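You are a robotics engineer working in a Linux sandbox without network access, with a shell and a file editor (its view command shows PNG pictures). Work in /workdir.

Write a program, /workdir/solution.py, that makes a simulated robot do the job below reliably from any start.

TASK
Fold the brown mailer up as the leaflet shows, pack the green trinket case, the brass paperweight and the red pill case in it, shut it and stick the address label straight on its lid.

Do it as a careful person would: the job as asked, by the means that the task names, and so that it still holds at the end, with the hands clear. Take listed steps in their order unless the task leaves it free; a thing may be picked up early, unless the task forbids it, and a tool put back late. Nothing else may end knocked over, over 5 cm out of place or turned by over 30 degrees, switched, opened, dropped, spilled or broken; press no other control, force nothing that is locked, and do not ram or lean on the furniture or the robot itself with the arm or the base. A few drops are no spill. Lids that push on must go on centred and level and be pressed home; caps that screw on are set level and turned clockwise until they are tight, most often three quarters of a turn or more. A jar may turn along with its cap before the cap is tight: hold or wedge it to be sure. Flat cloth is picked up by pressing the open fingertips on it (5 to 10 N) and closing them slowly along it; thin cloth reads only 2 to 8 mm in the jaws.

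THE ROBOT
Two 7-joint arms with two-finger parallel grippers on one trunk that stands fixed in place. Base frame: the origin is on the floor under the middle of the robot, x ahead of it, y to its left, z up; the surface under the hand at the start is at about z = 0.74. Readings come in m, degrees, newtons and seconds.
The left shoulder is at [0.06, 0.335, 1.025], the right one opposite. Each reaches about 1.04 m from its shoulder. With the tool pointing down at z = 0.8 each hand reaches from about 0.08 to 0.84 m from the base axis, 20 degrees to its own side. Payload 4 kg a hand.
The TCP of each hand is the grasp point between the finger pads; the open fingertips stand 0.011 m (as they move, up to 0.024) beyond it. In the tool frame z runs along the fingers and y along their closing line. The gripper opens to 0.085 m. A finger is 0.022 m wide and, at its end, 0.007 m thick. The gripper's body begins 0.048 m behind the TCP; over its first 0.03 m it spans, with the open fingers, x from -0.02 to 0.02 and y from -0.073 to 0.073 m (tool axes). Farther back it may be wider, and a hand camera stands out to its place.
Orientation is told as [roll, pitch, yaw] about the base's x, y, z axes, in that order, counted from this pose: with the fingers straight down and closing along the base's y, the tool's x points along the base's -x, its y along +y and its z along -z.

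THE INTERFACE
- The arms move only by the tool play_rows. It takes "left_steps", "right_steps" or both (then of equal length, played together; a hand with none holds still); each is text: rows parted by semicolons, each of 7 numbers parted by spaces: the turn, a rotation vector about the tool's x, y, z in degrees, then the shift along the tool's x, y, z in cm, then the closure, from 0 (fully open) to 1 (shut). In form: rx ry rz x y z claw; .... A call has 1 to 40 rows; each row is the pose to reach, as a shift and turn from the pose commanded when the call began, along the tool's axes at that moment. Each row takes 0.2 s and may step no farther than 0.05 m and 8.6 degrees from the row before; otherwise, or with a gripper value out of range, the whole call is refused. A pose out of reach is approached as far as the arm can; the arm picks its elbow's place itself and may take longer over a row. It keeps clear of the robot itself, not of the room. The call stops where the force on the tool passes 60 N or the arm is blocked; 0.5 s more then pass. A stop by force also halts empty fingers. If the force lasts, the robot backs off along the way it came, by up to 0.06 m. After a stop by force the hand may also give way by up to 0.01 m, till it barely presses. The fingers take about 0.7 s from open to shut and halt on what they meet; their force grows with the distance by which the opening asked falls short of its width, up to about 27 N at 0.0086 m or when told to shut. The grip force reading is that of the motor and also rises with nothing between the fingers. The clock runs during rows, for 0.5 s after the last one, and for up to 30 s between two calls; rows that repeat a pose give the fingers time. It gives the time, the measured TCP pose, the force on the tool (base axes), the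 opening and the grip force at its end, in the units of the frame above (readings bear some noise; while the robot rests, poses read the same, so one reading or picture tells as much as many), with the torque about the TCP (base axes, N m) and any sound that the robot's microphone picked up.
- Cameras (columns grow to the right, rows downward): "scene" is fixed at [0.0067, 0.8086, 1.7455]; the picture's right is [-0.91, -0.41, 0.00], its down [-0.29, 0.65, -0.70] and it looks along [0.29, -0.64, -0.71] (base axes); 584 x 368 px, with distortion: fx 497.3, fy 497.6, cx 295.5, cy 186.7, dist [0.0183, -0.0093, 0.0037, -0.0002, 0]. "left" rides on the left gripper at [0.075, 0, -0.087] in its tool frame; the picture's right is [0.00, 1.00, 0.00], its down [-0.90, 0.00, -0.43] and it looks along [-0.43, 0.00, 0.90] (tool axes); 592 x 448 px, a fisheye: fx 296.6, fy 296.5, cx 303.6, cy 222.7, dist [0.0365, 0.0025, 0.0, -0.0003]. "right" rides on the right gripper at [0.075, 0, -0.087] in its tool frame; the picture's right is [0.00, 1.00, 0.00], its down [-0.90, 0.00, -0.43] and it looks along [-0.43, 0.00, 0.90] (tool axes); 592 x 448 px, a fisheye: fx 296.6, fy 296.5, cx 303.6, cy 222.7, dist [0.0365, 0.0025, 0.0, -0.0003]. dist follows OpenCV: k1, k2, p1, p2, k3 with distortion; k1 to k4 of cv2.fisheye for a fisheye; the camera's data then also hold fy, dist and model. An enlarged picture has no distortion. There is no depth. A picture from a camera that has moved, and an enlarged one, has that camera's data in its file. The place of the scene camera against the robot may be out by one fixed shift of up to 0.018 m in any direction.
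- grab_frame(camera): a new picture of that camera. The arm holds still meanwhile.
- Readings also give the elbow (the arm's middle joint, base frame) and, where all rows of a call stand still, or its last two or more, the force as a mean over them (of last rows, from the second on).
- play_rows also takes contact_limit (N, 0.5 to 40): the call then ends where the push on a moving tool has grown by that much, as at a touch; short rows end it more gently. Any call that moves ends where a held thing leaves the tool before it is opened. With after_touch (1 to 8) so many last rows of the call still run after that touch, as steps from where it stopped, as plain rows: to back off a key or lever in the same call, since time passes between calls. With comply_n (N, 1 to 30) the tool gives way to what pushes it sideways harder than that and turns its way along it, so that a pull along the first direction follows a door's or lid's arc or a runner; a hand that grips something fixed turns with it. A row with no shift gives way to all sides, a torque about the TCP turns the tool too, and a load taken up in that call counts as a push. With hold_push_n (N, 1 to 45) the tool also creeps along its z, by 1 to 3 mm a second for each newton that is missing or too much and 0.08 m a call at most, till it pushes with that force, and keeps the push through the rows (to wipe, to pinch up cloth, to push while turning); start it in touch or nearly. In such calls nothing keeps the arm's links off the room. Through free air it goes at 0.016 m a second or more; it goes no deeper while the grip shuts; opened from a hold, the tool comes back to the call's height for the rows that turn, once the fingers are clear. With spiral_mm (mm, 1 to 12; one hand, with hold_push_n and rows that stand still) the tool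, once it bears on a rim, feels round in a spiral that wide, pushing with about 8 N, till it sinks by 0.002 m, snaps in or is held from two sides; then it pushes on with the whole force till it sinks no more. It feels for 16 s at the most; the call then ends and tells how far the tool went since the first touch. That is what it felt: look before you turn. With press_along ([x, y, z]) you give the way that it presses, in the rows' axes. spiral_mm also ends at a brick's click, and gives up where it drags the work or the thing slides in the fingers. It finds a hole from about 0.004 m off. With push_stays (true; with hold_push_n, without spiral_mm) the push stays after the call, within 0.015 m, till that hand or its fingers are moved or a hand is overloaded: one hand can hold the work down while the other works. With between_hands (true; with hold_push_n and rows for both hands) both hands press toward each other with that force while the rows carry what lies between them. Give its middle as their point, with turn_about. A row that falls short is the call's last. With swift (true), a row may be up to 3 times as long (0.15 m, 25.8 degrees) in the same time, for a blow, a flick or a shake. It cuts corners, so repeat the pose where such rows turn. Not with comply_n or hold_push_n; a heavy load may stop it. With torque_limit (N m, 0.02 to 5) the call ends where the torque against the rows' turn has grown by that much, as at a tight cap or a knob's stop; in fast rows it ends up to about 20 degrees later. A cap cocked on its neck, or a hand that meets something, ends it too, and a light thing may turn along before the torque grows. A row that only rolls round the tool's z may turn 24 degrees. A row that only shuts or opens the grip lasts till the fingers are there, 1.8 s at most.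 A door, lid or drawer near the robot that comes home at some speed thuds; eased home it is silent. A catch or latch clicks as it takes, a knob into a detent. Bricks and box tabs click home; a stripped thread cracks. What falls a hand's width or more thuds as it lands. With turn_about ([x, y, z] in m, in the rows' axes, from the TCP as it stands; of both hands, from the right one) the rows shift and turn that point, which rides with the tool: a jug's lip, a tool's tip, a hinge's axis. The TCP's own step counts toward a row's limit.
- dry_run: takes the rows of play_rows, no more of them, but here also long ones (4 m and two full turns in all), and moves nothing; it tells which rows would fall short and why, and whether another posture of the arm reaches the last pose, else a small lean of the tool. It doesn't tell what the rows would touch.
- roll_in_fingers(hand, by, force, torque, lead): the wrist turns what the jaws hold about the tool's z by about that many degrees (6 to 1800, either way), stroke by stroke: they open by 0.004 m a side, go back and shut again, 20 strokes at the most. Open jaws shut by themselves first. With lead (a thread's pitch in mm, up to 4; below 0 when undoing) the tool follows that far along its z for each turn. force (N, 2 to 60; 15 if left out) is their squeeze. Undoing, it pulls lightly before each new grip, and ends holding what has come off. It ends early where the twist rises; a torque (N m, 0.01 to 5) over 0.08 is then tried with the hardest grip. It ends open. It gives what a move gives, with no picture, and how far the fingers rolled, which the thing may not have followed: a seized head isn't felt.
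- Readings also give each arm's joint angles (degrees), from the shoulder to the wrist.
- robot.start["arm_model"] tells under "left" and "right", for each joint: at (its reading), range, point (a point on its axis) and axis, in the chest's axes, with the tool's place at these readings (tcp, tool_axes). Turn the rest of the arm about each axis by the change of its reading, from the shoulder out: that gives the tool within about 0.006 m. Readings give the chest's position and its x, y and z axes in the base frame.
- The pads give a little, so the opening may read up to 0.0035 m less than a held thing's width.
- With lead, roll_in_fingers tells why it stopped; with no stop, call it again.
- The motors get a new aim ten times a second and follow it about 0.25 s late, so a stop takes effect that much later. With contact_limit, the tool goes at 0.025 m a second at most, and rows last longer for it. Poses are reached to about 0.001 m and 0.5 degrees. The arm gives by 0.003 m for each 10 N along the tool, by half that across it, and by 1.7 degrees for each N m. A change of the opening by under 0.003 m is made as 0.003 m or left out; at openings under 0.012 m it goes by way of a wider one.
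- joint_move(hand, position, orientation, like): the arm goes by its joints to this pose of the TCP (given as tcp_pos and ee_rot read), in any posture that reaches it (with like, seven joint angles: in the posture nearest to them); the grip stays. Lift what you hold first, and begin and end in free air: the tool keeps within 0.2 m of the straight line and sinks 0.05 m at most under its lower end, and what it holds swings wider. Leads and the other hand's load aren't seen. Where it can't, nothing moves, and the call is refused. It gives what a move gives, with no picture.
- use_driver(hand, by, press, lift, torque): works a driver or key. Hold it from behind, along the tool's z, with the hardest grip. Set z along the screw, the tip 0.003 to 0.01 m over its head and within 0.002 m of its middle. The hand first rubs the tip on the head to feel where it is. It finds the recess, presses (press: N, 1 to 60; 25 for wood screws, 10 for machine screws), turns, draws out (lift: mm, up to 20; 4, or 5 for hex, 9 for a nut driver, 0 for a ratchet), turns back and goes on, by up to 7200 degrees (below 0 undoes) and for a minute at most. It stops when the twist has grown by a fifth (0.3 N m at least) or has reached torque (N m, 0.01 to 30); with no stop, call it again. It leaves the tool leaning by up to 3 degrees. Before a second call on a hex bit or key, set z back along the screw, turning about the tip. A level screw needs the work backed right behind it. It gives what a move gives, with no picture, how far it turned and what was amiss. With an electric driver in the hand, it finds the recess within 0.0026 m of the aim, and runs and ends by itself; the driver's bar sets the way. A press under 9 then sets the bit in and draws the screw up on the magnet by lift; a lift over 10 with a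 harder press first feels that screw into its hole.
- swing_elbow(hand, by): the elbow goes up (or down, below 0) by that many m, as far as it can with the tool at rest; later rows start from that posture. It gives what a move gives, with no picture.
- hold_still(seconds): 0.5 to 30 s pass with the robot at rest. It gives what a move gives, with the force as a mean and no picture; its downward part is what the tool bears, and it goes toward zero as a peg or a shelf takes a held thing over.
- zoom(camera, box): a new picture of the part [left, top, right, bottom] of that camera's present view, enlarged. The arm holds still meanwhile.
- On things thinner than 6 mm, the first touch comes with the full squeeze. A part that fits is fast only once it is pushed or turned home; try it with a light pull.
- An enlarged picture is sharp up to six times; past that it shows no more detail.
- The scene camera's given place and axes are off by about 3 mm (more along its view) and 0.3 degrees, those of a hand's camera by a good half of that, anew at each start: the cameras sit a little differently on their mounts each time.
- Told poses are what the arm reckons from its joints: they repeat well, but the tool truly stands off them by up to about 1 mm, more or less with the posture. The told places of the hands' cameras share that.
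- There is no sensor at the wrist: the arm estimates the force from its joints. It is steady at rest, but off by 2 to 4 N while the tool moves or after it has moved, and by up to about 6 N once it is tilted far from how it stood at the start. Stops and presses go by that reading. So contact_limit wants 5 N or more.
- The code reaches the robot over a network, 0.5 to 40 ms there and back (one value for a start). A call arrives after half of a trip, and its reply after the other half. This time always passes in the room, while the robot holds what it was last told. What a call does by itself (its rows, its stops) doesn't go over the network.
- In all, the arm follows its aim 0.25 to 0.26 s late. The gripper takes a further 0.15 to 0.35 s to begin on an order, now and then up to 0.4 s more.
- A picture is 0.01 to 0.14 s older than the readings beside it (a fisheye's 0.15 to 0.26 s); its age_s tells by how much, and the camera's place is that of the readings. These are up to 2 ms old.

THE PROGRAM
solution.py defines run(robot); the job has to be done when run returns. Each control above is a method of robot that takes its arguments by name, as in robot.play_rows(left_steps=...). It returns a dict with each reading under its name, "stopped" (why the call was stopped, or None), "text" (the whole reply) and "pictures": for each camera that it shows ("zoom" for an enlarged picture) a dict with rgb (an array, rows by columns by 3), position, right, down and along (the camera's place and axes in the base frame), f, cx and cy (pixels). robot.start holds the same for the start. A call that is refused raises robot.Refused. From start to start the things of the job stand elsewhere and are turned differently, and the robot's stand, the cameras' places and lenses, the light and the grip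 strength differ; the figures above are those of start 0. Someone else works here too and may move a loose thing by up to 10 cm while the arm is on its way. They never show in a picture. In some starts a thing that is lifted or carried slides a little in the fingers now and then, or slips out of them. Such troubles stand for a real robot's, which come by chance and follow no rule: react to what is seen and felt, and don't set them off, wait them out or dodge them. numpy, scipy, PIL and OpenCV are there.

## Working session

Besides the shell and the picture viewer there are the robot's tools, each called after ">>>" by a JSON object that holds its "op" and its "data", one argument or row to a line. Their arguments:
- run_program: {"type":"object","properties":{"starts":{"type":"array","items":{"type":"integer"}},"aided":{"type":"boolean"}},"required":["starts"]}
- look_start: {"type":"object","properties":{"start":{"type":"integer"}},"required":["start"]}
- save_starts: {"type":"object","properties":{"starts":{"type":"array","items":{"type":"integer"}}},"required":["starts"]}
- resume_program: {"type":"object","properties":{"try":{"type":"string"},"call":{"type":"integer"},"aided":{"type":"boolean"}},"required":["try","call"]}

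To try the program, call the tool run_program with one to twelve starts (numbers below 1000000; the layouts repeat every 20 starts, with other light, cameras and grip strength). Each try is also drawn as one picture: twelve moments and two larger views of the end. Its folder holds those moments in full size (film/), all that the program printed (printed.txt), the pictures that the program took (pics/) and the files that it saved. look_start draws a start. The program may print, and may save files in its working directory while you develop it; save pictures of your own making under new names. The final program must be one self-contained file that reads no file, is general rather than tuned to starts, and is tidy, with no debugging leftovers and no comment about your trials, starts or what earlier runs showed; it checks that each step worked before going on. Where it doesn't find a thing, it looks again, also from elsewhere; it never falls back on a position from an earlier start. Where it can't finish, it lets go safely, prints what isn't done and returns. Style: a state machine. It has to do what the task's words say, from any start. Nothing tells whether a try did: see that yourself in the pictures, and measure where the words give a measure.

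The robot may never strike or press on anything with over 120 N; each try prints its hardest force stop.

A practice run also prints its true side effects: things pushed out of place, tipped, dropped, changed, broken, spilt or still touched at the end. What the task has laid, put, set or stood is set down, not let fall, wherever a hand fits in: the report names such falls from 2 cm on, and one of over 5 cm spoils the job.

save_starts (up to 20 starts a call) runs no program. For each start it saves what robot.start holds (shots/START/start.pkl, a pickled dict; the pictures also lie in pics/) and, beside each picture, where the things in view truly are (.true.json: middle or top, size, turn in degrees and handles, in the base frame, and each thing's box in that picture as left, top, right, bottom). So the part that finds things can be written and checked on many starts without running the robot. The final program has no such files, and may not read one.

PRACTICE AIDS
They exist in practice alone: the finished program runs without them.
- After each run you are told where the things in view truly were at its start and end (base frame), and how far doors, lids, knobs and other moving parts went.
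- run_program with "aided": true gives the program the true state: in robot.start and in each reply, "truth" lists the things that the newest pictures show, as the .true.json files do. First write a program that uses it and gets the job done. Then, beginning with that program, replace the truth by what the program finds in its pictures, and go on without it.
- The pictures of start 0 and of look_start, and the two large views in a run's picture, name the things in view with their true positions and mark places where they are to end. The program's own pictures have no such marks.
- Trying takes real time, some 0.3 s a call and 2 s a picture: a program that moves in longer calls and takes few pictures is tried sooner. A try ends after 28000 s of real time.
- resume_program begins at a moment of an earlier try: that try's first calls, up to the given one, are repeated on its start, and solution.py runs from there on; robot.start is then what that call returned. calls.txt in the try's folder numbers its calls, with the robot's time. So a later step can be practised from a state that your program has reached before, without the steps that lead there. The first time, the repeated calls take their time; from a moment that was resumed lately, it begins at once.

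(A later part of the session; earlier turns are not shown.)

```bash
cd /workdir && sed -n 1,420p solution.py
```

```text
"""Folds the brown mailer, packs three things in it, shuts it and sticks the address label on its lid.

The hands' cameras fit a hinged model of the mailer to their pictures before and after each step. The steps are the
states of `STATES`; one that fails is tried again after the hands have withdrawn and looked anew. Lengths are in mm,
angles in degrees, and `side` is 1 for the robot's right and -1 for its left.
"""
import math
import re
import cv2
import numpy as np
from scipy.spatial.transform import Rotation

HANDS = ("left", "right")
FULL_OPEN = 85.0
TOOL_DOWN = np.diag([-1.0, 1.0, -1.0])
X, Y, Z = np.eye(3)
SHOULDER = {"left": np.array([60.0, 335.0, 1025.0]), "right": np.array([60.0, -335.0, 1025.0])}
WRIST_LENGTH, NEAREST_WRIST = 310.0, 275.0


def vec(*values):
    return np.array(values, float)


def unit(v):
    v = np.asarray(v, float)
    return v / np.linalg.norm(v)


def turn(axis, degrees):
    return cv2.Rodrigues(unit(axis) * math.radians(degrees))[0]


def rotvec(matrix):
    return Rotation.from_matrix(matrix).as_rotvec(degrees=True)


def sin(degrees):
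    return math.sin(math.radians(degrees))


def cos(degrees):
    return math.cos(math.radians(degrees))


def wrap(degrees, period=360.0):
    return (degrees + period / 2) % period - period / 2


def aim(fingers, camera_side):
    z = unit(fingers)
    x = unit(np.asarray(camera_side, float) - np.dot(camera_side, z) * z)
    return np.column_stack([x, np.cross(z, x), z])


def finger_reach(opening):
    return math.sqrt(57.5 ** 2 - (opening / 2 - 5.5) ** 2) - 33.2


class Pose:
    """A hand: the point between its fingertips (mm), its axes and its opening (mm)."""

    def __init__(self, tip, axes, opening=0.0):
        self.tip, self.axes, self.opening = np.array(tip, float), np.array(axes, float), float(opening)

    @property
    def tcp(self):
        return self.tip - self.axes[:, 2] * finger_reach(max(self.opening, 0.0))

    def moved(self, shift):
        return Pose(self.tip + shift, self.axes, self.opening)

    def opened(self, opening):
        return Pose(self.tip, self.axes, opening)

    def back(self, distance):
        return self.moved(-distance * self.axes[:, 2])

    def turned(self, point, axis, degrees):
        r = turn(axis, degrees)
        return Pose(point + r @ (self.tip - point), r @ self.axes, self.opening)

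    def toward(self, other, share):
        r = Rotation.from_rotvec(rotvec(other.axes @ self.axes.T) * share, degrees=True).as_matrix()
        return Pose(self.tip + share * (other.tip - self.tip), r @ self.axes,
                    self.opening + share * (other.opening - self.opening))


class Frame:
    def __init__(self, origin, yaw):
        self.origin, self.yaw, self.axes = np.array(origin, float), float(yaw), turn(Z, yaw)

    def point(self, *p):
        return self.origin + self.axes @ np.ravel(p)

    def local(self, point):
        return (np.asarray(point) - self.origin) @ self.axes

    def pose(self, pose):
        return Pose(self.point(pose.tip), self.axes @ pose.axes, pose.opening)

    def local_pose(self, pose):
        return Pose(self.local(pose.tip), self.axes.T @ pose.axes, pose.opening)


def wrist_offset(hand, pose):
    return pose.tcp - WRIST_LENGTH * pose.axes[:, 2] - SHOULDER[hand]


def oriented(hand, tip, fingers, inward, opening=0.0):
    """The pose whose camera is turned by `inward` (0 to 300 degrees) from its own shoulder toward the other arm."""
    home = unit((SHOULDER[hand] - tip) * (1, 1, 0))
    camera = turn(Z, inward if hand == "left" else -inward) @ home
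    halfway = unit(unit(fingers) - Z)
    return Pose(tip, aim(fingers, camera - 2 * (camera @ halfway) * halfway), opening)


def inwardness(hand, pose):
    plain = oriented(hand, pose.tip, pose.axes[:, 2], 0).axes
    roll = math.degrees(math.atan2(pose.axes[:, 0] @ plain[:, 1], pose.axes[:, 0] @ plain[:, 0]))
    return wrap((-roll if hand == "left" else roll) - 120) + 120


class Arms:
    def __init__(self, robot):
        self.robot = robot
        self.reading = robot.start
        self.clicks = 0
        self.command = {hand: self.measured(hand) for hand in HANDS}

    def measured(self, hand, opening=None):
        r = self.reading
        axes = Rotation.from_euler("xyz", r[hand + "_ee_rot"], degrees=True).as_matrix() @ TOOL_DOWN
        if opening is None:
            opening = min(self.width(hand), FULL_OPEN)
        return Pose(np.array(r[hand + "_tcp_pos"]) * 1000 + axes[:, 2] * finger_reach(opening), axes, opening)

    def width(self, hand):
        return self.reading[hand + "_gripper_width"] * 1000

    def force(self, hand):
        return np.array(self.reading[hand + "_force"], float)

    def resync(self, hand):
        self.command[hand] = self.measured(hand, self.command[hand].opening)

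    def jump(self, hand, pose, posture):
        """Goes to the pose by the joints, in the posture nearest to the given one; tells whether there was a way."""
        pose = pose.opened(self.command[hand].opening)
        angles = Rotation.from_matrix(pose.axes @ TOOL_DOWN).as_euler("xyz", degrees=True)
        try:
            self.reading = self.robot.joint_move(hand=hand, position=(pose.tcp / 1000).tolist(),
                                                 orientation=angles.tolist(), like=posture.tolist())
        except self.robot.Refused:
            return False
        self.command[hand] = pose
        return True

    @staticmethod
    def text(start, rows):
        out = []
        for row in rows:
            shift = (row.tcp - start.tcp) @ start.axes / 10
            claw = min(1.0, max(0.0, 1 - row.opening / FULL_OPEN))
            out.append(" ".join("%.4f" % v for v in (*rotvec(start.axes.T @ row.axes), *shift, claw)))
        return "; ".join(out)

    def rows(self, paths, speed, spin):
        count = max(len(p) for p in paths.values())
        paths = {h: [self.command[h]] + list(p) + [p[-1]] * (count - len(p)) for h, p in paths.items()}
        rows = {h: [] for h in paths}
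        for i in range(count):
            steps = 1
            for p in paths.values():
                a, b = p[i], p[i + 1]
                steps = max(steps, np.linalg.norm(b.tip - a.tip) / (0.2 * speed),
                            np.linalg.norm(b.tcp - a.tcp) / 42,
                            np.linalg.norm(rotvec(b.axes @ a.axes.T)) / (0.2 * spin),
                            abs(b.opening - a.opening) / 25)
            steps = math.ceil(steps - 1e-6)
            for h, p in paths.items():
                rows[h] += [p[i].toward(p[i + 1], (k + 1) / steps) for k in range(steps)]
        return rows

    def go(self, paths, speed=150.0, spin=42.0, carrying=False, **options):
        """Plays the paths together; returns why they ended early, or None."""
        rows = self.rows({h: p if isinstance(p, list) else [p] for h, p in paths.items()}, speed, spin)
        done, total = 0, len(next(iter(rows.values())))
        while done < total:
            batch = {h: r[done:done + 40] for h, r in rows.items()}
            steps = {h + "_steps": self.text(self.command[h], r) for h, r in batch.items()}
            self.reading = self.robot.play_rows(**steps, **options)
            text = self.reading["text"]
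            self.clicks += sum(line.count("click") for line in text.split("\n") if line.startswith("heard"))
            halted = self.reading["stopped"]
            self.command.update({h: r[-1] for h, r in batch.items()})
            done += 40
            for h in batch:
                if h + " hand out of reach" in text and not halted:
                    goal = self.command[h]
                    self.resync(h)
                    turned = np.linalg.norm(rotvec(goal.axes @ self.command[h].axes.T))
                    if max(np.linalg.norm(goal.tip - self.command[h].tip), 2 * turned) > 6 + speed / 10:
                        return "out of reach"
            if halted:
                row = re.search(r"stopped in row (\d+)", text)
                row = int(row.group(1)) if row else 40
                left_over = {h: rows[h][done - 41 + row:] if h in rows else [self.command[h]] for h in HANDS}
                for h in HANDS:
                    self.command[h] = self.measured(h, (left_over[h] or [self.command[h]])[0].opening)
                if carrying or "left the tool" not in text:
                    return halted
                rows = self.rows(left_over, 200.0, 42.0)
                done, total = 0, len(rows["left"])
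        return None

    def detour(self, hand, goal):
        """Poses on the way to `goal`: the camera swings round on the inner side, the wrist keeps off its shoulder."""
        start = self.command[hand]
        ends = np.array([[*p.tip, *p.axes[:, 2], inwardness(hand, p), p.opening] for p in (start, goal)])
        poses = []
        for row in np.linspace(*ends, 9)[1:-1]:
            pose = oriented(hand, row[:3], row[3:6], *row[6:])
            wrist = wrist_offset(hand, pose)
            need = math.sqrt(max(0.0, NEAREST_WRIST ** 2 - wrist[1] ** 2 - wrist[2] ** 2))
            poses.append(pose.moved(X * (max(0.0, need - wrist[0]) if need else 0.0)))
        return poses + [goal]

    def wait(self, seconds):
        self.reading = self.robot.hold_still(seconds=seconds)

    def lag(self, hand):
        """How far the hand stands off its commanded place, which tells what pushes it."""
        return self.measured(hand).tcp - self.command[hand].tcp


# The mailer's own frame (mm): origin under the middle of its floor, x to the right, y toward the lid.
TABLE = 740.0
CARD = 3.0
HALF_DEPTH, WALL = 56.5, 58.0
EAR_HINGE, SIDE_HINGE, TOP_HINGE, INNER_HINGE, SIDE_END = 100.0, 103.0, 161.0, 168.3, 224.5
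WING_HINGE, WING_END, WING_MIDDLE = 92.0, 141.0, 182.0
LID_LENGTH, FLAP_LENGTH = 109.0, 52.5
LABEL_WIDTH, LABEL_LENGTH, LABEL_HEIGHT = 60.0, 84.0, 75.0
LID_TOP = WALL + CARD - 1
LABEL_SPOT = vec(20, -2, LID_TOP)
HAND_OF = {1: "right", -1: "left"}
END_OF = {-1: "front", 1: "back"}


def rectangle(left, front, right, back):
    return [(left, front), (right, front), (right, back), (left, back)]


def centred(width, length):
    return rectangle(-width / 2, -length / 2, width / 2, length / 2)


def mirrored(half):
    return list(half) + [(-x, y) for x, y in reversed(half)]


def circle(radius):
    return [(radius * cos(a), radius * sin(a)) for a in range(0, 360, 15)]


class Panel:
    """A flat piece, given as it lies unfolded, that may hinge on its parent along a crease."""

    def __init__(self, name, outline, parent=None, crease=(0, 0), outward=(1, 0)):
        self.name, self.parent = name, parent
        self.crease, self.axis = vec(*crease, 0), np.cross(vec(*outward, 0), Z)
        corners = np.array(outline, float)
        if cv2.contourArea(corners.astype(np.float32), True) < 0:
            corners = corners[::-1]
        ring, points, tangents = [], [], []
        for a, b in zip(corners, np.roll(corners, -1, 0)):
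            count = max(1, round(np.linalg.norm(b - a) / 6))
            ring += [a + (b - a) * k / count for k in range(0, count, 3)]
            points += [a + (b - a) * (k + 0.5) / count for k in range(count)]
            tangents += [unit(b - a)] * count
        self.ring, self.points, self.tangents = (np.pad(v, ((0, 0), (0, 1))) for v in (ring, points, tangents))


class Body:
    """Hinged panels. A state gives the plane that the body lies on, its place there and the angle of each crease."""

    def __init__(self, panels, thickness, sign):
        self.panels, self.thickness, self.sign = panels, thickness, sign
        self.creases = [p.name for p in panels if p.parent]
        self.owner = np.concatenate([[i] * len(p.points) for i, p in enumerate(panels)])
        self.points = np.vstack([p.points for p in panels])
        self.tangents = np.vstack([p.tangents for p in panels])

    def lying(self, x, y, yaw, height=0.0):
        plane = np.eye(3), (TABLE + height + self.thickness / 2) * Z
        return {"plane": plane, "x": float(x), "y": float(y), "yaw": float(yaw), **dict.fromkeys(self.creases, 0.0)}

    def placed(self, state):
        """Axes and origin of each panel."""
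        frames = {}
        for p in self.panels:
            if p.parent:
                axes, origin = frames[p.parent]
                fold = turn(p.axis, state[p.name])
                frames[p.name] = axes @ fold, origin + axes @ (p.crease - fold @ p.crease)
            else:
                axes, origin = state["plane"]
                sag = cv2.Rodrigues(np.radians([state.get("pitch", 0.0), state.get("roll", 0.0), 0.0]))[0]
                place = vec(state["x"], state["y"], state.get("z", 0))
                frames[p.name] = axes @ sag @ turn(Z, state["yaw"]), origin + axes @ place
        return frames

    def carry(self, state, points, owner):
        axes, origins = (np.array(v) for v in zip(*self.placed(state).values()))
        return np.einsum("nij,nj->ni", axes[owner], points) + origins[owner]

    def rings(self, state):
        return [p.ring @ axes.T + origin for p, (axes, origin) in zip(self.panels, self.placed(state).values())]


def mailer_panels():
    rim, fold, tip = HALF_DEPTH + WALL, HALF_DEPTH + WALL + LID_LENGTH, HALF_DEPTH + WALL + LID_LENGTH + FLAP_LENGTH
    notch = [(10, -rim), (7, 7 - rim), (2, 10 - rim)]
    ear = [(EAR_HINGE, 60), (150, 60), (152.5, 62), (152.5, 96.5), (127, 110.5), (EAR_HINGE, 112)]
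    wing = [(WING_HINGE, 117), (108, 124), (123, 135), (134, 148), (WING_END, 163), (WING_END, 201), (WING_HINGE, 217)]
    panels = [
        Panel("floor", rectangle(-SIDE_HINGE, -HALF_DEPTH, SIDE_HINGE, HALF_DEPTH)),
        Panel("front wall", mirrored([(EAR_HINGE, -HALF_DEPTH), (EAR_HINGE, -rim)] + notch),
              "floor", (0, -HALF_DEPTH), (0, -1)),
        Panel("back wall", rectangle(-EAR_HINGE, HALF_DEPTH, EAR_HINGE, rim), "floor", (0, HALF_DEPTH), (0, 1)),
        Panel("lid", rectangle(-WING_HINGE, rim, WING_HINGE, fold), "back wall", (0, rim), (0, 1)),
        Panel("flap", mirrored([(87.5, fold), (87.5, tip - 20), (85, tip - 10), (77.5, tip - 2.5), (67.5, tip)]),
              "lid", (0, fold), (0, 1))]
    for side, hand in HAND_OF.items():
        def add(name, outline, parent, crease, end=1):
            corners = [(side * x, end * y) for x, y in outline]
            panels.append(Panel(hand + " " + name, corners, parent, (side * crease, 0), (side, 0)))

        for end, name in END_OF.items():
            add(name + " ear", ear, name + " wall", EAR_HINGE, end)
        add("outer wall", rectangle(SIDE_HINGE, -58, TOP_HINGE, 58), "floor", SIDE_HINGE)
        add("wall top", [(TOP_HINGE, -58), (INNER_HINGE, -54), (INNER_HINGE, 54), (TOP_HINGE, 58)],
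            hand + " outer wall", TOP_HINGE)
        add("inner wall", [(INNER_HINGE, -54), (SIDE_END, -51), (SIDE_END, 51), (INNER_HINGE, 54)],
            hand + " wall top", INNER_HINGE)
        add("wing", wing, "lid", WING_HINGE)
    return panels


MAILER = Body(mailer_panels(), CARD, "card")
LABEL = Body([Panel("label", centred(LABEL_WIDTH, LABEL_LENGTH))], 0.0, "paper")
BENT_LABEL = Body([Panel("rear", rectangle(-30, 18, 30, 42)),
                   Panel("middle", rectangle(-30, -8, 30, 18), "rear", (0, 18), (0, -1)),
                   Panel("front", rectangle(-30, -42, 30, -8), "middle", (0, -8), (0, -1))], 0.0, "paper")
GREEN, BRASS, RED = "green trinket case", "brass paperweight", "red pill case"
ITEM_SIZE = {GREEN: (40.0, 72.0), BRASS: (43.0, 43.0), RED: (48.0, 48.0)}
ITEM_HEIGHT = 18.0
ITEM_BODY = {name: Body([Panel(name, circle(width / 2) if width == length else centred(width, length))], 0.0, "item")
             for name, (width, length) in ITEM_SIZE.items()}
INSIDE, OUTSIDE = (-93, -53, 93, 53), (-105, -59, 105, 59)


def frame_of(state):
    return Frame((state["x"], state["y"], TABLE), state["yaw"])


def clearance(frame, rectangles, points):
    """How far each point lies outside all the rectangles; negative inside."""
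    local = frame.local(np.reshape(points, (-1, 3)))[:, None, :2]
    sides = np.array(rectangles, float)
    beyond = np.maximum(sides[:, :2] - local, local - sides[:, 2:])
    return (np.linalg.norm(np.maximum(beyond, 0), axis=2) + np.minimum(beyond.max(2), 0)).min(1)


LENS_ERRORS = ("right", "down", "along", "pitch", "pan", "roll")


def hand_spheres(pose, elbow):
    """Balls (centre, radius) that together cover a hand and its forearm."""
    half, tip = max(pose.opening, 0.0) / 2, finger_reach(max(pose.opening, 0.0))
    balls = [(0, 0, -78, 40), (0, 0, -130, 48), (-44, 0, -102, 30),
             (80, 0, -97, 32), (58, -22, -160, 38), (58, 22, -160, 38)]
    for s in (-1, 1):
        balls += [(0, s * (half + 5), tip - d, 14) for d in (6, 18, 30)]
        balls += [(0, s * (half + 16), tip - 47, 20), (0, s * (half / 2 + 36), -55, 23),
                  (0, s * (half / 3 + 42), -76, 25)]
    balls += [(0, 0, -d, 50) for d in (180, 220, 265, WRIST_LENGTH)]
    balls = np.array(balls, float)
    centres = pose.tcp + balls[:, :3] @ pose.axes.T
    return np.vstack([centres, np.linspace(centres[-1], elbow, 8)]), np.concatenate([balls[:, 3], np.full(8, 55.0)])


class View:
    """A picture of a hand's fisheye camera, with the parts that the robot itself hides."""

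    def __init__(self, hand, picture, spheres, lens):
        self.hand, self.lens = hand, lens
        self.told_place = 1000 * np.array(picture["position"], float)
        self.told_axes = np.column_stack([unit(picture[k]) for k in ("right", "down", "along")])
        self.focal, self.middle = vec(picture["f"], picture["fy"]), vec(picture["cx"], picture["cy"])
        self.distortion = np.concatenate([np.array(picture["dist"][:4], float)[::-1], [1.0]])
        red, green, blue = cv2.split(np.log(cv2.GaussianBlur(np.asarray(picture["rgb"], np.float32), (0, 0), 0.8) + 4))
        self.colour = cv2.merge([red - green, green - blue, green])
        self.open = self.unhidden(*spheres)
        self.signs = {}

    def camera(self, lens=None):
        error = np.array([(lens or self.lens)[self.hand, k] for k in LENS_ERRORS])
        return self.told_place + self.told_axes @ error[:3], self.told_axes @ cv2.Rodrigues(np.radians(error[3:]))[0]

    def project(self, points, lens=None):
        place, axes = self.camera(lens)
        rays = (points - place) @ axes
        across = np.hypot(rays[..., 0], rays[..., 1]) + 1e-9
        angle = np.minimum(np.arctan2(across, rays[..., 2]), 1.9)
        bent = angle * np.polyval(self.distortion, angle ** 2)
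        return self.middle + self.focal * rays[..., :2] * (bent / across)[..., None]

    def unhidden(self, centres, radii):
```

>>> {"op": "run_program", "data": {
  "starts": [153,172,140,141,142,143,144,146,147,149,150,155]
}}

```text
start 153: the program ran to its end; ended at 693 s after 437 calls; force stops 0; side effects: none; picture: runs/054_start153/film.png
truly, at the start (base frame, m): brown mailer middle [0.565, 0.031, 0.741], turned -83.0 degrees; green trinket case middle [0.709, -0.299, 0.748], turned -13.0 degrees; brown mailer inside top [0.569, 0.032, 0.743], turned -83.0 degrees; brass paperweight middle [0.616, -0.246, 0.748], turned 73.0 degrees; red pill case middle [0.436, -0.377, 0.749], turned 5.0 degrees; address label middle [0.605, 0.348, 0.815], turned -113.0 degrees; brown mailer left front ear middle [0.467, 0.146, 0.741], turned to -0.0 degrees (shut 90.0, open 0.0); brown mailer front wall middle [0.481, 0.021, 0.741], turned to 0.0 degrees (shut 90.0, open 0.0); brown mailer left outer wall middle [0.55, 0.163, 0.741], turned to -0.0 degrees (shut 90.0, open 0.0); brown mailer left wall top middle [0.546, 0.195, 0.741], turned to 0.0 degrees (shut 90.0, open 0.0); brown mailer left inner wall middle [0.543, 0.227, 0.741], turned to 0.0 degrees (shut 90.0, open 0.0); brown mailer right inner wall middle [0.588, -0.164, 0.741], turned to 0.0 degrees (shut 90.0, open 0.0); brown mailer right wall top middle [0.584, -0.133, 0.741], turned to 0.0 degrees (shut 90.0, open 0.0); brown mailer left back ear middle [0.635, 0.165, 0.741], turned to 0.0 degrees (shut 90.0, open 0.0); brown mailer right front ear middle [0.496, -0.102, 0.741], turned to -0.0 degrees (shut 90.0, open 0.0); brown mailer right outer wall middle [0.58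, -0.1, 0.741], turned to -0.0 degrees (shut 90.0, open 0.0)
truly, at the end (base frame, m): brown mailer middle [0.516, -0.091, 0.741], turned -88.0 degrees; address label middle [0.517, -0.11, 0.799], turned -87.0 degrees; brown mailer right wall top middle [0.52, -0.192, 0.799], turned to 90.9 degrees (shut 90.0, open 0.0); brown mailer lid middle [0.516, -0.091, 0.797], turned to 91.5 degrees (shut 90.0, open 0.0); brown mailer right lid wing middle [0.52, -0.181, 0.776], turned to 96.0 degrees (shut 90.0, open 0.0); brown mailer left wall top middle [0.511, 0.009, 0.8], turned to 90.0 degrees (shut 90.0, open 0.0); brown mailer right inner wall middle [0.52, -0.188, 0.771], turned to 88.4 degrees (shut 90.0, open 0.0); brown mailer right outer wall middle [0.52, -0.195, 0.771], turned to 89.5 degrees (shut 90.0, open 0.0); brown mailer left outer wall middle [0.511, 0.012, 0.771], turned to 89.5 degrees (shut 90.0, open 0.0); brown mailer back wall middle [0.572, -0.089, 0.771], turned to 90.9 degrees (shut 90.0, open 0.0); brown mailer left lid wing middle [0.512, -0.002, 0.776], turned to 96.9 degrees (shut 90.0, open 0.0); brown mailer left inner wall middle [0.511, 0.005, 0.771], turned to 89.3 degrees (shut 90.0, open 0.0); brown mailer tuck flap middle [0.462, -0.094, 0.769], turned to 88.1 degrees (shut 90.0, open 0.0); brown mailer front wall middle [0.459, -0.094, 0.77], turned to 89.4 degrees (shut 90.0, open 0.0); label dispenser middle [0.674, 0.319, 0.782], turned -113.0 degrees
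truly, parts that move: brown mailer left front ear turns from 90 (shut) to 0 (open) degrees: -0 at the start, -74 to 152 on the way, 89.5 at the end; brown mailer front wall turns from 90 (shut) to 0 (open) degrees: 0 at the start, 0 to 159.6 on the way, 89.4 at the end; brown mailer left outer wall turns from 90 (shut) to 0 (open) degrees: -0 at the start, -0.1 to 90.5 on the way, 89.5 at the end; brown mailer left wall top turns from 90 (shut) to 0 (open) degrees: 0 at the start, 0 to 93.5 on the way, 90 at the end; brown mailer left inner wall turns from 90 (shut) to 0 (open) degrees: 0 at the start, 0 to 126.7 on the way, 89.3 at the end; brown mailer right inner wall turns from 90 (shut) to 0 (open) degrees: 0 at the start, 0 to 127.6 on the way, 88.4 at the end; brown mailer right wall top turns from 90 (shut) to 0 (open) degrees: 0 at the start, 0 to 94 on the way, 90.9 at the end; brown mailer left back ear turns from 90 (shut) to 0 (open) degrees: 0 at the start, -41.8 to 149.1 on the way, 89.5 at the end
The mailer is packed and shut; the label lies 0.7 degrees askew.

start 172: the program ran to its end; ended at 741 s after 451 calls; force stops 0; side effects: none; picture: runs/054_start172/film.png
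truly, at the start (base frame, m): brown mailer middle [0.473, -0.004, 0.741], turned -103.0 degrees; green trinket case middle [0.748, -0.225, 0.748], turned 125.0 degrees; brown mailer inside top [0.477, -0.005, 0.743], turned -103.0 degrees; brass paperweight middle [0.552, -0.42, 0.748], turned 144.0 degrees; red pill case middle [0.379, -0.263, 0.749], turned 3.0 degrees; address label middle [0.642, 0.205, 0.815], turned -120.0 degrees; brown mailer right inner wall middle [0.428, -0.195, 0.741], turned to 0.0 degrees (shut 90.0, open 0.0); brown mailer right back ear middle [0.526, -0.145, 0.741], turned to 0.0 degrees (shut 90.0, open 0.0); brown mailer right lid wing middle [0.613, -0.153, 0.741], turned to 0.0 degrees (shut 90.0, open 0.0); brown mailer right wall top middle [0.435, -0.164, 0.741], turned to 0.0 degrees (shut 90.0, open 0.0); brown mailer right outer wall middle [0.442, -0.133, 0.741], turned to -0.0 degrees (shut 90.0, open 0.0); brown mailer left front ear middle [0.42, 0.137, 0.741], turned to -0.0 degrees (shut 90.0, open 0.0); brown mailer left outer wall middle [0.503, 0.125, 0.741], turned to -0.0 degrees (shut 90.0, open 0.0); brown mailer left wall top middle [0.511, 0.157, 0.741], turned to 0.0 degrees (shut 90.0, open 0.0); brown mailer left inner wall middle [0.518, 0.187, 0.741], turned to 0.0 degrees (shut 90.0, open 0.0); brown mailer front wall middle [0.39, 0.016, 0.741], turned to 0.0 degrees (shut 90.0, open 0.0)
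truly, at the end (base frame, m): brown mailer middle [0.526, -0.069, 0.741], turned -87.0 degrees; address label middle [0.528, -0.088, 0.799], turned -87.0 degrees; brown mailer right wall top middle [0.531, -0.169, 0.8], turned to 90.3 degrees (shut 90.0, open 0.0); brown mailer lid middle [0.526, -0.069, 0.797], turned to 91.5 degrees (shut 90.0, open 0.0); brown mailer right lid wing middle [0.531, -0.159, 0.776], turned to 96.8 degrees (shut 90.0, open 0.0); brown mailer left wall top middle [0.52, 0.031, 0.8], turned to 86.9 degrees (shut 90.0, open 0.0); brown mailer right inner wall middle [0.53, -0.166, 0.771], turned to 89.0 degrees (shut 90.0, open 0.0); brown mailer right outer wall middle [0.531, -0.173, 0.771], turned to 89.5 degrees (shut 90.0, open 0.0); brown mailer left front ear middle [0.489, 0.029, 0.769], turned to 89.5 degrees (shut 90.0, open 0.0); brown mailer back wall middle [0.581, -0.067, 0.771], turned to 90.9 degrees (shut 90.0, open 0.0); brown mailer left outer wall middle [0.52, 0.034, 0.771], turned to 89.5 degrees (shut 90.0, open 0.0); brown mailer left lid wing middle [0.522, 0.02, 0.776], turned to 96.9 degrees (shut 90.0, open 0.0); brown mailer left inner wall middle [0.521, 0.027, 0.771], turned to 92.4 degrees (shut 90.0, open 0.0); brown mailer tuck flap middle [0.472, -0.072, 0.769], turned to 88.0 degrees (shut 90.0, open 0.0); brown mailer front wall middle [0.469, -0.072, 0.77], turned to 89.4 degrees (shut 90.0, open 0.0); label dispenser middle [0.707, 0.168, 0.782], turned -120.0 degrees
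truly, parts that move: brown mailer right inner wall turns from 90 (shut) to 0 (open) degrees: 0 at the start, 0 to 128.4 on the way, 89 at the end; brown mailer right back ear turns from 90 (shut) to 0 (open) degrees: 0 at the start, -40.3 to 148.7 on the way, 89.5 at the end; brown mailer right lid wing turns from 90 (shut) to 0 (open) degrees: 0 at the start, -26.7 to 167.9 on the way, 96.8 at the end; brown mailer right wall top turns from 90 (shut) to 0 (open) degrees: 0 at the start, 0 to 92.7 on the way, 90.3 at the end; brown mailer right outer wall turns from 90 (shut) to 0 (open) degrees: -0 at the start, -0.1 to 90.5 on the way, 89.5 at the end; brown mailer left front ear turns from 90 (shut) to 0 (open) degrees: -0 at the start, -73.8 to 149.2 on the way, 89.5 at the end; brown mailer left outer wall turns from 90 (shut) to 0 (open) degrees: -0 at the start, -0.1 to 90.5 on the way, 89.5 at the end; brown mailer left wall top turns from 90 (shut) to 0 (open) degrees: 0 at the start, 0 to 90.3 on the way, 86.9 at the end
The mailer is packed and shut; the label lies 0.3 degrees askew.

start 140: the program ran to its end; ended at 748 s after 453 calls; force stops 0; side effects: none; picture: runs/054_start140/film.png
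truly, at the start (base frame, m): brown mailer middle [0.448, -0.01, 0.741], turned -55.0 degrees; green trinket case middle [0.625, -0.235, 0.748], turned 74.0 degrees; brown mailer inside top [0.452, -0.008, 0.743], turned -55.0 degrees; brass paperweight middle [0.458, -0.35, 0.748], turned -109.0 degrees; red pill case middle [0.338, -0.247, 0.749], turned 55.0 degrees; address label middle [0.493, 0.333, 0.815], turned -107.0 degrees; brown mailer left lid wing middle [0.523, 0.18, 0.741], turned to 0.0 degrees (shut 90.0, open 0.0); brown mailer left back ear middle [0.446, 0.141, 0.741], turned to 0.0 degrees (shut 90.0, open 0.0); brown mailer lid middle [0.587, 0.087, 0.741], turned to -0.0 degrees (shut 90.0, open 0.0); label dispenser middle [0.565, 0.311, 0.782], turned -107.0 degrees; brown mailer back wall middle [0.519, 0.039, 0.741], turned to -0.0 degrees (shut 90.0, open 0.0); brown mailer tuck flap middle [0.653, 0.133, 0.741], turned to -0.0 degrees (shut 90.0, open 0.0); brown mailer left outer wall middle [0.372, 0.099, 0.741], turned to -0.0 degrees (shut 90.0, open 0.0); brown mailer left wall top middle [0.354, 0.125, 0.741], turned to 0.0 degrees (shut 90.0, open 0.0); brown mailer left inner wall middle [0.336, 0.151, 0.741], turned to 0.0 degrees (shut 90.0, open 0.0); brown mailer right lid wing middle [0.653, -0.005, 0.741], turned to 0.0 degrees (shut 90.0, open 0.0)
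truly, at the end (base frame, m): brown mailer middle [0.517, -0.1, 0.741], turned -87.0 degrees; address label middle [0.521, -0.118, 0.799], turned -86.0 degrees; brown mailer right wall top middle [0.522, -0.2, 0.799], turned to 91.1 degrees (shut 90.0, open 0.0); brown mailer lid middle [0.517, -0.1, 0.797], turned to 91.5 degrees (shut 90.0, open 0.0); brown mailer right lid wing middle [0.522, -0.19, 0.776], turned to 96.0 degrees (shut 90.0, open 0.0); brown mailer left wall top middle [0.511, 0.0, 0.8], turned to 87.7 degrees (shut 90.0, open 0.0); brown mailer right inner wall middle [0.522, -0.196, 0.771], turned to 88.2 degrees (shut 90.0, open 0.0); brown mailer right outer wall middle [0.522, -0.203, 0.771], turned to 89.5 degrees (shut 90.0, open 0.0); brown mailer left outer wall middle [0.511, 0.003, 0.771], turned to 89.5 degrees (shut 90.0, open 0.0); brown mailer back wall middle [0.573, -0.097, 0.771], turned to 90.9 degrees (shut 90.0, open 0.0); brown mailer left lid wing middle [0.512, -0.01, 0.776], turned to 96.3 degrees (shut 90.0, open 0.0); brown mailer left inner wall middle [0.511, -0.004, 0.771], turned to 91.6 degrees (shut 90.0, open 0.0); brown mailer tuck flap middle [0.463, -0.103, 0.769], turned to 88.0 degrees (shut 90.0, open 0.0); brown mailer front wall middle [0.46, -0.103, 0.77], turned to 89.4 degrees (shut 90.0, open 0.0); label dispenser middle [0.565, 0.311, 0.782], turned -107.0 degrees; mailer leaflet middle [0.844, -0.035, 0.873], turned -81.0 degrees
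truly, parts that move: brown mailer left lid wing turns from 90 (shut) to 0 (open) degrees: 0 at the start, 0 to 167.4 on the way, 96.3 at the end; brown mailer left back ear turns from 90 (shut) to 0 (open) degrees: 0 at the start, -40 to 149.7 on the way, 89.5 at the end; brown mailer lid turns from 90 (shut) to 0 (open) degrees: -0 at the start, -17 to 91.5 on the way, 91.5 at the end; brown mailer back wall turns from 90 (shut) to 0 (open) degrees: -0 at the start, -0 to 151.1 on the way, 90.9 at the end; brown mailer tuck flap turns from 90 (shut) to 0 (open) degrees: -0 at the start, -0 to 115.7 on the way, 88 at the end; brown mailer left outer wall turns from 90 (shut) to 0 (open) degrees: -0 at the start, -0.1 to 90.5 on the way, 89.5 at the end; brown mailer left wall top turns from 90 (shut) to 0 (open) degrees: 0 at the start, 0 to 91.1 on the way, 87.7 at the end; brown mailer left inner wall turns from 90 (shut) to 0 (open) degrees: 0 at the start, 0 to 127 on the way, 91.6 at the end
The mailer is packed and shut; the label lies 0.5 degrees askew.

start 141: the program ran to its end; ended at 716 s after 447 calls; force stops 0; side effects: none; picture: runs/054_start141/film.png
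truly, at the start (base frame, m): brown mailer middle [0.406, -0.052, 0.741], turned -90.0 degrees; green trinket case middle [0.683, -0.174, 0.748], turned -156.0 degrees; brown mailer inside top [0.41, -0.052, 0.743], turned -90.0 degrees; brass paperweight middle [0.533, -0.248, 0.748], turned -153.0 degrees; red pill case middle [0.405, -0.363, 0.749], turned 32.0 degrees; address label middle [0.468, 0.31, 0.815], turned -89.0 degrees; brown mailer left back ear middle [0.491, 0.073, 0.741], turned to 0.0 degrees (shut 90.0, open 0.0); brown mailer left lid wing middle [0.577, 0.06, 0.741], turned to 0.0 degrees (shut 90.0, open 0.0); label dispenser middle [0.543, 0.31, 0.782], turned -89.0 degrees; brown mailer left inner wall middle [0.407, 0.145, 0.741], turned to 0.0 degrees (shut 90.0, open 0.0); brown mailer left wall top middle [0.407, 0.113, 0.741], turned to 0.0 degrees (shut 90.0, open 0.0); brown mailer left outer wall middle [0.407, 0.081, 0.741], turned to -0.0 degrees (shut 90.0, open 0.0); brown mailer right inner wall middle [0.404, -0.248, 0.741], turned to 0.0 degrees (shut 90.0, open 0.0); brown mailer right wall top middle [0.405, -0.216, 0.741], turned to 0.0 degrees (shut 90.0, open 0.0); brown mailer right back ear middle [0.489, -0.177, 0.741], turned to 0.0 degrees (shut 90.0, open 0.0); brown mailer right outer wall middle [0.405, -0.184, 0.741], turned to -0.0 degrees (shut 90.0, open 0.0)
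truly, at the end (base frame, m): brown mailer middle [0.52, -0.071, 0.741], turned -85.0 degrees; address label middle [0.518, -0.093, 0.799], turned -85.0 degrees; brown mailer right wall top middle [0.528, -0.171, 0.8], turned to 90.4 degrees (shut 90.0, open 0.0); brown mailer lid middle [0.521, -0.071, 0.797], turned to 91.5 degrees (shut 90.0, open 0.0); brown mailer right lid wing middle [0.528, -0.161, 0.776], turned to 95.7 degrees (shut 90.0, open 0.0); brown mailer left wall top middle [0.512, 0.029, 0.8], turned to 88.6 degrees (shut 90.0, open 0.0); brown mailer right inner wall middle [0.528, -0.167, 0.771], turned to 88.9 degrees (shut 90.0, open 0.0); brown mailer right outer wall middle [0.528, -0.175, 0.771], turned to 89.5 degrees (shut 90.0, open 0.0); brown mailer back wall middle [0.576, -0.067, 0.771], turned to 90.9 degrees (shut 90.0, open 0.0); brown mailer left outer wall middle [0.512, 0.032, 0.771], turned to 89.5 degrees (shut 90.0, open 0.0); brown mailer left lid wing middle [0.514, 0.018, 0.776], turned to 95.5 degrees (shut 90.0, open 0.0); brown mailer left inner wall middle [0.512, 0.025, 0.771], turned to 90.7 degrees (shut 90.0, open 0.0); brown mailer tuck flap middle [0.467, -0.076, 0.769], turned to 88.1 degrees (shut 90.0, open 0.0); brown mailer front wall middle [0.464, -0.076, 0.77], turned to 89.4 degrees (shut 90.0, open 0.0); label dispenser middle [0.543, 0.31, 0.782], turned -89.0 degrees; mailer leaflet middle [0.895, -0.052, 0.873], turned -94.0 degrees
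truly, parts that move: brown mailer left back ear turns from 90 (shut) to 0 (open) degrees: 0 at the start, -40.1 to 148.7 on the way, 89.5 at the end; brown mailer left lid wing turns from 90 (shut) to 0 (open) degrees: 0 at the start, 0 to 164.5 on the way, 95.5 at the end; brown mailer left inner wall turns from 90 (shut) to 0 (open) degrees: 0 at the start, 0 to 124.9 on the way, 90.7 at the end; brown mailer left wall top turns from 90 (shut) to 0 (open) degrees: 0 at the start, 0 to 92.1 on the way, 88.6 at the end; brown mailer left outer wall turns from 90 (shut) to 0 (open) degrees: -0 at the start, -0.1 to 90.4 on the way, 89.5 at the end; brown mailer right inner wall turns from 90 (shut) to 0 (open) degrees: 0 at the start, 0 to 126.5 on the way, 88.9 at the end; brown mailer right wall top turns from 90 (shut) to 0 (open) degrees: 0 at the start, 0 to 93.2 on the way, 90.4 at the end; brown mailer right back ear turns from 90 (shut) to 0 (open) degrees: 0 at the start, -40.1 to 150.2 on the way, 89.5 at the end
The mailer is packed and shut; the label lies 1.4 degrees askew.

start 142: the program ran to its end; ended at 756 s after 468 calls; force stops 0; side effects: none; picture: runs/054_start142/film.png
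truly, at the start (base frame, m): brown mailer middle [0.436, 0.076, 0.741], turned -61.0 degrees; green trinket case middle [0.383, -0.179, 0.748], turned 96.0 degrees; brown mailer inside top [0.439, 0.078, 0.743], turned -61.0 degrees; brass paperweight middle [0.556, -0.254, 0.748], turned 69.0 degrees; red pill case middle [0.648, -0.172, 0.749], turned -112.0 degrees; address label middle [0.35, 0.4, 0.815], turned -94.0 degrees; brown mailer left lid wing middle [0.528, 0.259, 0.741], turned to 0.0 degrees (shut 90.0, open 0.0); brown mailer left back ear middle [0.448, 0.226, 0.741], turned to 0.0 degrees (shut 90.0, open 0.0); brown mailer back wall middle [0.51, 0.118, 0.741], turned to -0.0 degrees (shut 90.0, open 0.0); brown mailer lid middle [0.583, 0.16, 0.741], turned to -0.0 degrees (shut 90.0, open 0.0); brown mailer left outer wall middle [0.37, 0.192, 0.741], turned to -0.0 degrees (shut 90.0, open 0.0); brown mailer tuck flap middle [0.653, 0.199, 0.741], turned to -0.0 degrees (shut 90.0, open 0.0); brown mailer left wall top middle [0.355, 0.22, 0.741], turned to 0.0 degrees (shut 90.0, open 0.0); label dispenser middle [0.424, 0.395, 0.782], turned -94.0 degrees; brown mailer left inner wall middle [0.339, 0.248, 0.741], turned to 0.0 degrees (shut 90.0, open 0.0); brown mailer right lid wing middle [0.64, 0.061, 0.741], turned to 0.0 degrees (shut 90.0, open 0.0)
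truly, at the end (base frame, m): brown mailer middle [0.517, -0.091, 0.741], turned -87.0 degrees; address label middle [0.519, -0.109, 0.799], turned -87.0 degrees; brown mailer right wall top middle [0.521, -0.191, 0.799], turned to 91.0 degrees (shut 90.0, open 0.0); brown mailer lid middle [0.517, -0.091, 0.797], turned to 91.5 degrees (shut 90.0, open 0.0); brown mailer right lid wing middle [0.521, -0.18, 0.776], turned to 96.3 degrees (shut 90.0, open 0.0); brown mailer left wall top middle [0.512, 0.009, 0.8], turned to 90.1 degrees (shut 90.0, open 0.0); brown mailer right inner wall middle [0.521, -0.187, 0.771], turned to 88.3 degrees (shut 90.0, open 0.0); brown mailer right outer wall middle [0.521, -0.194, 0.771], turned to 89.5 degrees (shut 90.0, open 0.0); brown mailer left outer wall middle [0.512, 0.013, 0.771], turned to 89.5 degrees (shut 90.0, open 0.0); brown mailer left lid wing middle [0.513, -0.001, 0.776], turned to 95.9 degrees (shut 90.0, open 0.0); brown mailer back wall middle [0.573, -0.088, 0.771], turned to 90.9 degrees (shut 90.0, open 0.0); brown mailer left inner wall middle [0.512, 0.005, 0.771], turned to 89.2 degrees (shut 90.0, open 0.0); brown mailer tuck flap middle [0.463, -0.093, 0.769], turned to 88.0 degrees (shut 90.0, open 0.0); brown mailer front wall middle [0.46, -0.093, 0.77], turned to 89.4 degrees (shut 90.0, open 0.0); label dispenser middle [0.424, 0.395, 0.782], turned -94.0 degrees; mailer leaflet middle [0.87, 0.097, 0.873], turned -101.0 degrees
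truly, parts that move: brown mailer left lid wing turns from 90 (shut) to 0 (open) degrees: 0 at the start, 0 to 167.1 on the way, 95.9 at the end; brown mailer left back ear turns from 90 (shut) to 0 (open) degrees: 0 at the start, -43.4 to 148.1 on the way, 89.5 at the end; brown mailer back wall turns from 90 (shut) to 0 (open) degrees: -0 at the start, -0 to 152 on the way, 90.9 at the end; brown mailer lid turns from 90 (shut) to 0 (open) degrees: -0 at the start, -17.5 to 91.5 on the way, 91.5 at the end; brown mailer left outer wall turns from 90 (shut) to 0 (open) degrees: -0 at the start, -0.1 to 90.5 on the way, 89.5 at the end; brown mailer tuck flap turns from 90 (shut) to 0 (open) degrees: -0 at the start, -1.2 to 118.7 on the way, 88 at the end; brown mailer left wall top turns from 90 (shut) to 0 (open) degrees: 0 at the start, 0 to 93.1 on the way, 90.1 at the end; brown mailer left inner wall turns from 90 (shut) to 0 (open) degrees: 0 at the start, 0 to 126.2 on the way, 89.2 at the end
Could not pack the pill case: a move ended early (stopped in row 7 (right hand): the held thing left the tool; the commanded pose is now the measured one).
The mailer is packed and shut; the label lies 0.6 degrees askew.

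start 143: the program ran to its end; ended at 838 s after 506 calls; force stops 0; side effects: none; picture: runs/054_start143/film.png
truly, at the start (base frame, m): brown mailer middle [0.332, 0.047, 0.741], turned -92.0 degrees; green trinket case middle [0.315, -0.329, 0.748], turned -136.0 degrees; brown mailer inside top [0.336, 0.047, 0.743], turned -92.0 degrees; brass paperweight middle [0.491, -0.197, 0.748], turned -27.0 degrees; red pill case middle [0.426, -0.308, 0.749], turned 145.0 degrees; address label middle [0.465, 0.299, 0.815], turned -53.0 degrees; brown mailer left lid wing middle [0.507, 0.153, 0.741], turned to 0.0 degrees (shut 90.0, open 0.0); brown mailer left back ear middle [0.422, 0.168, 0.741], turned to 0.0 degrees (shut 90.0, open 0.0); brown mailer lid middle [0.502, 0.04, 0.741], turned to -0.0 degrees (shut 90.0, open 0.0); brown mailer tuck flap middle [0.582, 0.036, 0.741], turned to -0.0 degrees (shut 90.0, open 0.0); label dispenser middle [0.524, 0.344, 0.782], turned -53.0 degrees; brown mailer back wall middle [0.418, 0.043, 0.741], turned to -0.0 degrees (shut 90.0, open 0.0); brown mailer left outer wall middle [0.338, 0.18, 0.741], turned to -0.0 degrees (shut 90.0, open 0.0); brown mailer left wall top middle [0.339, 0.212, 0.741], turned to 0.0 degrees (shut 90.0, open 0.0); mailer leaflet middle [0.811, 0.137, 0.873], turned -97.0 degrees; brown mailer left inner wall middle [0.341, 0.244, 0.741], turned to 0.0 degrees (shut 90.0, open 0.0)
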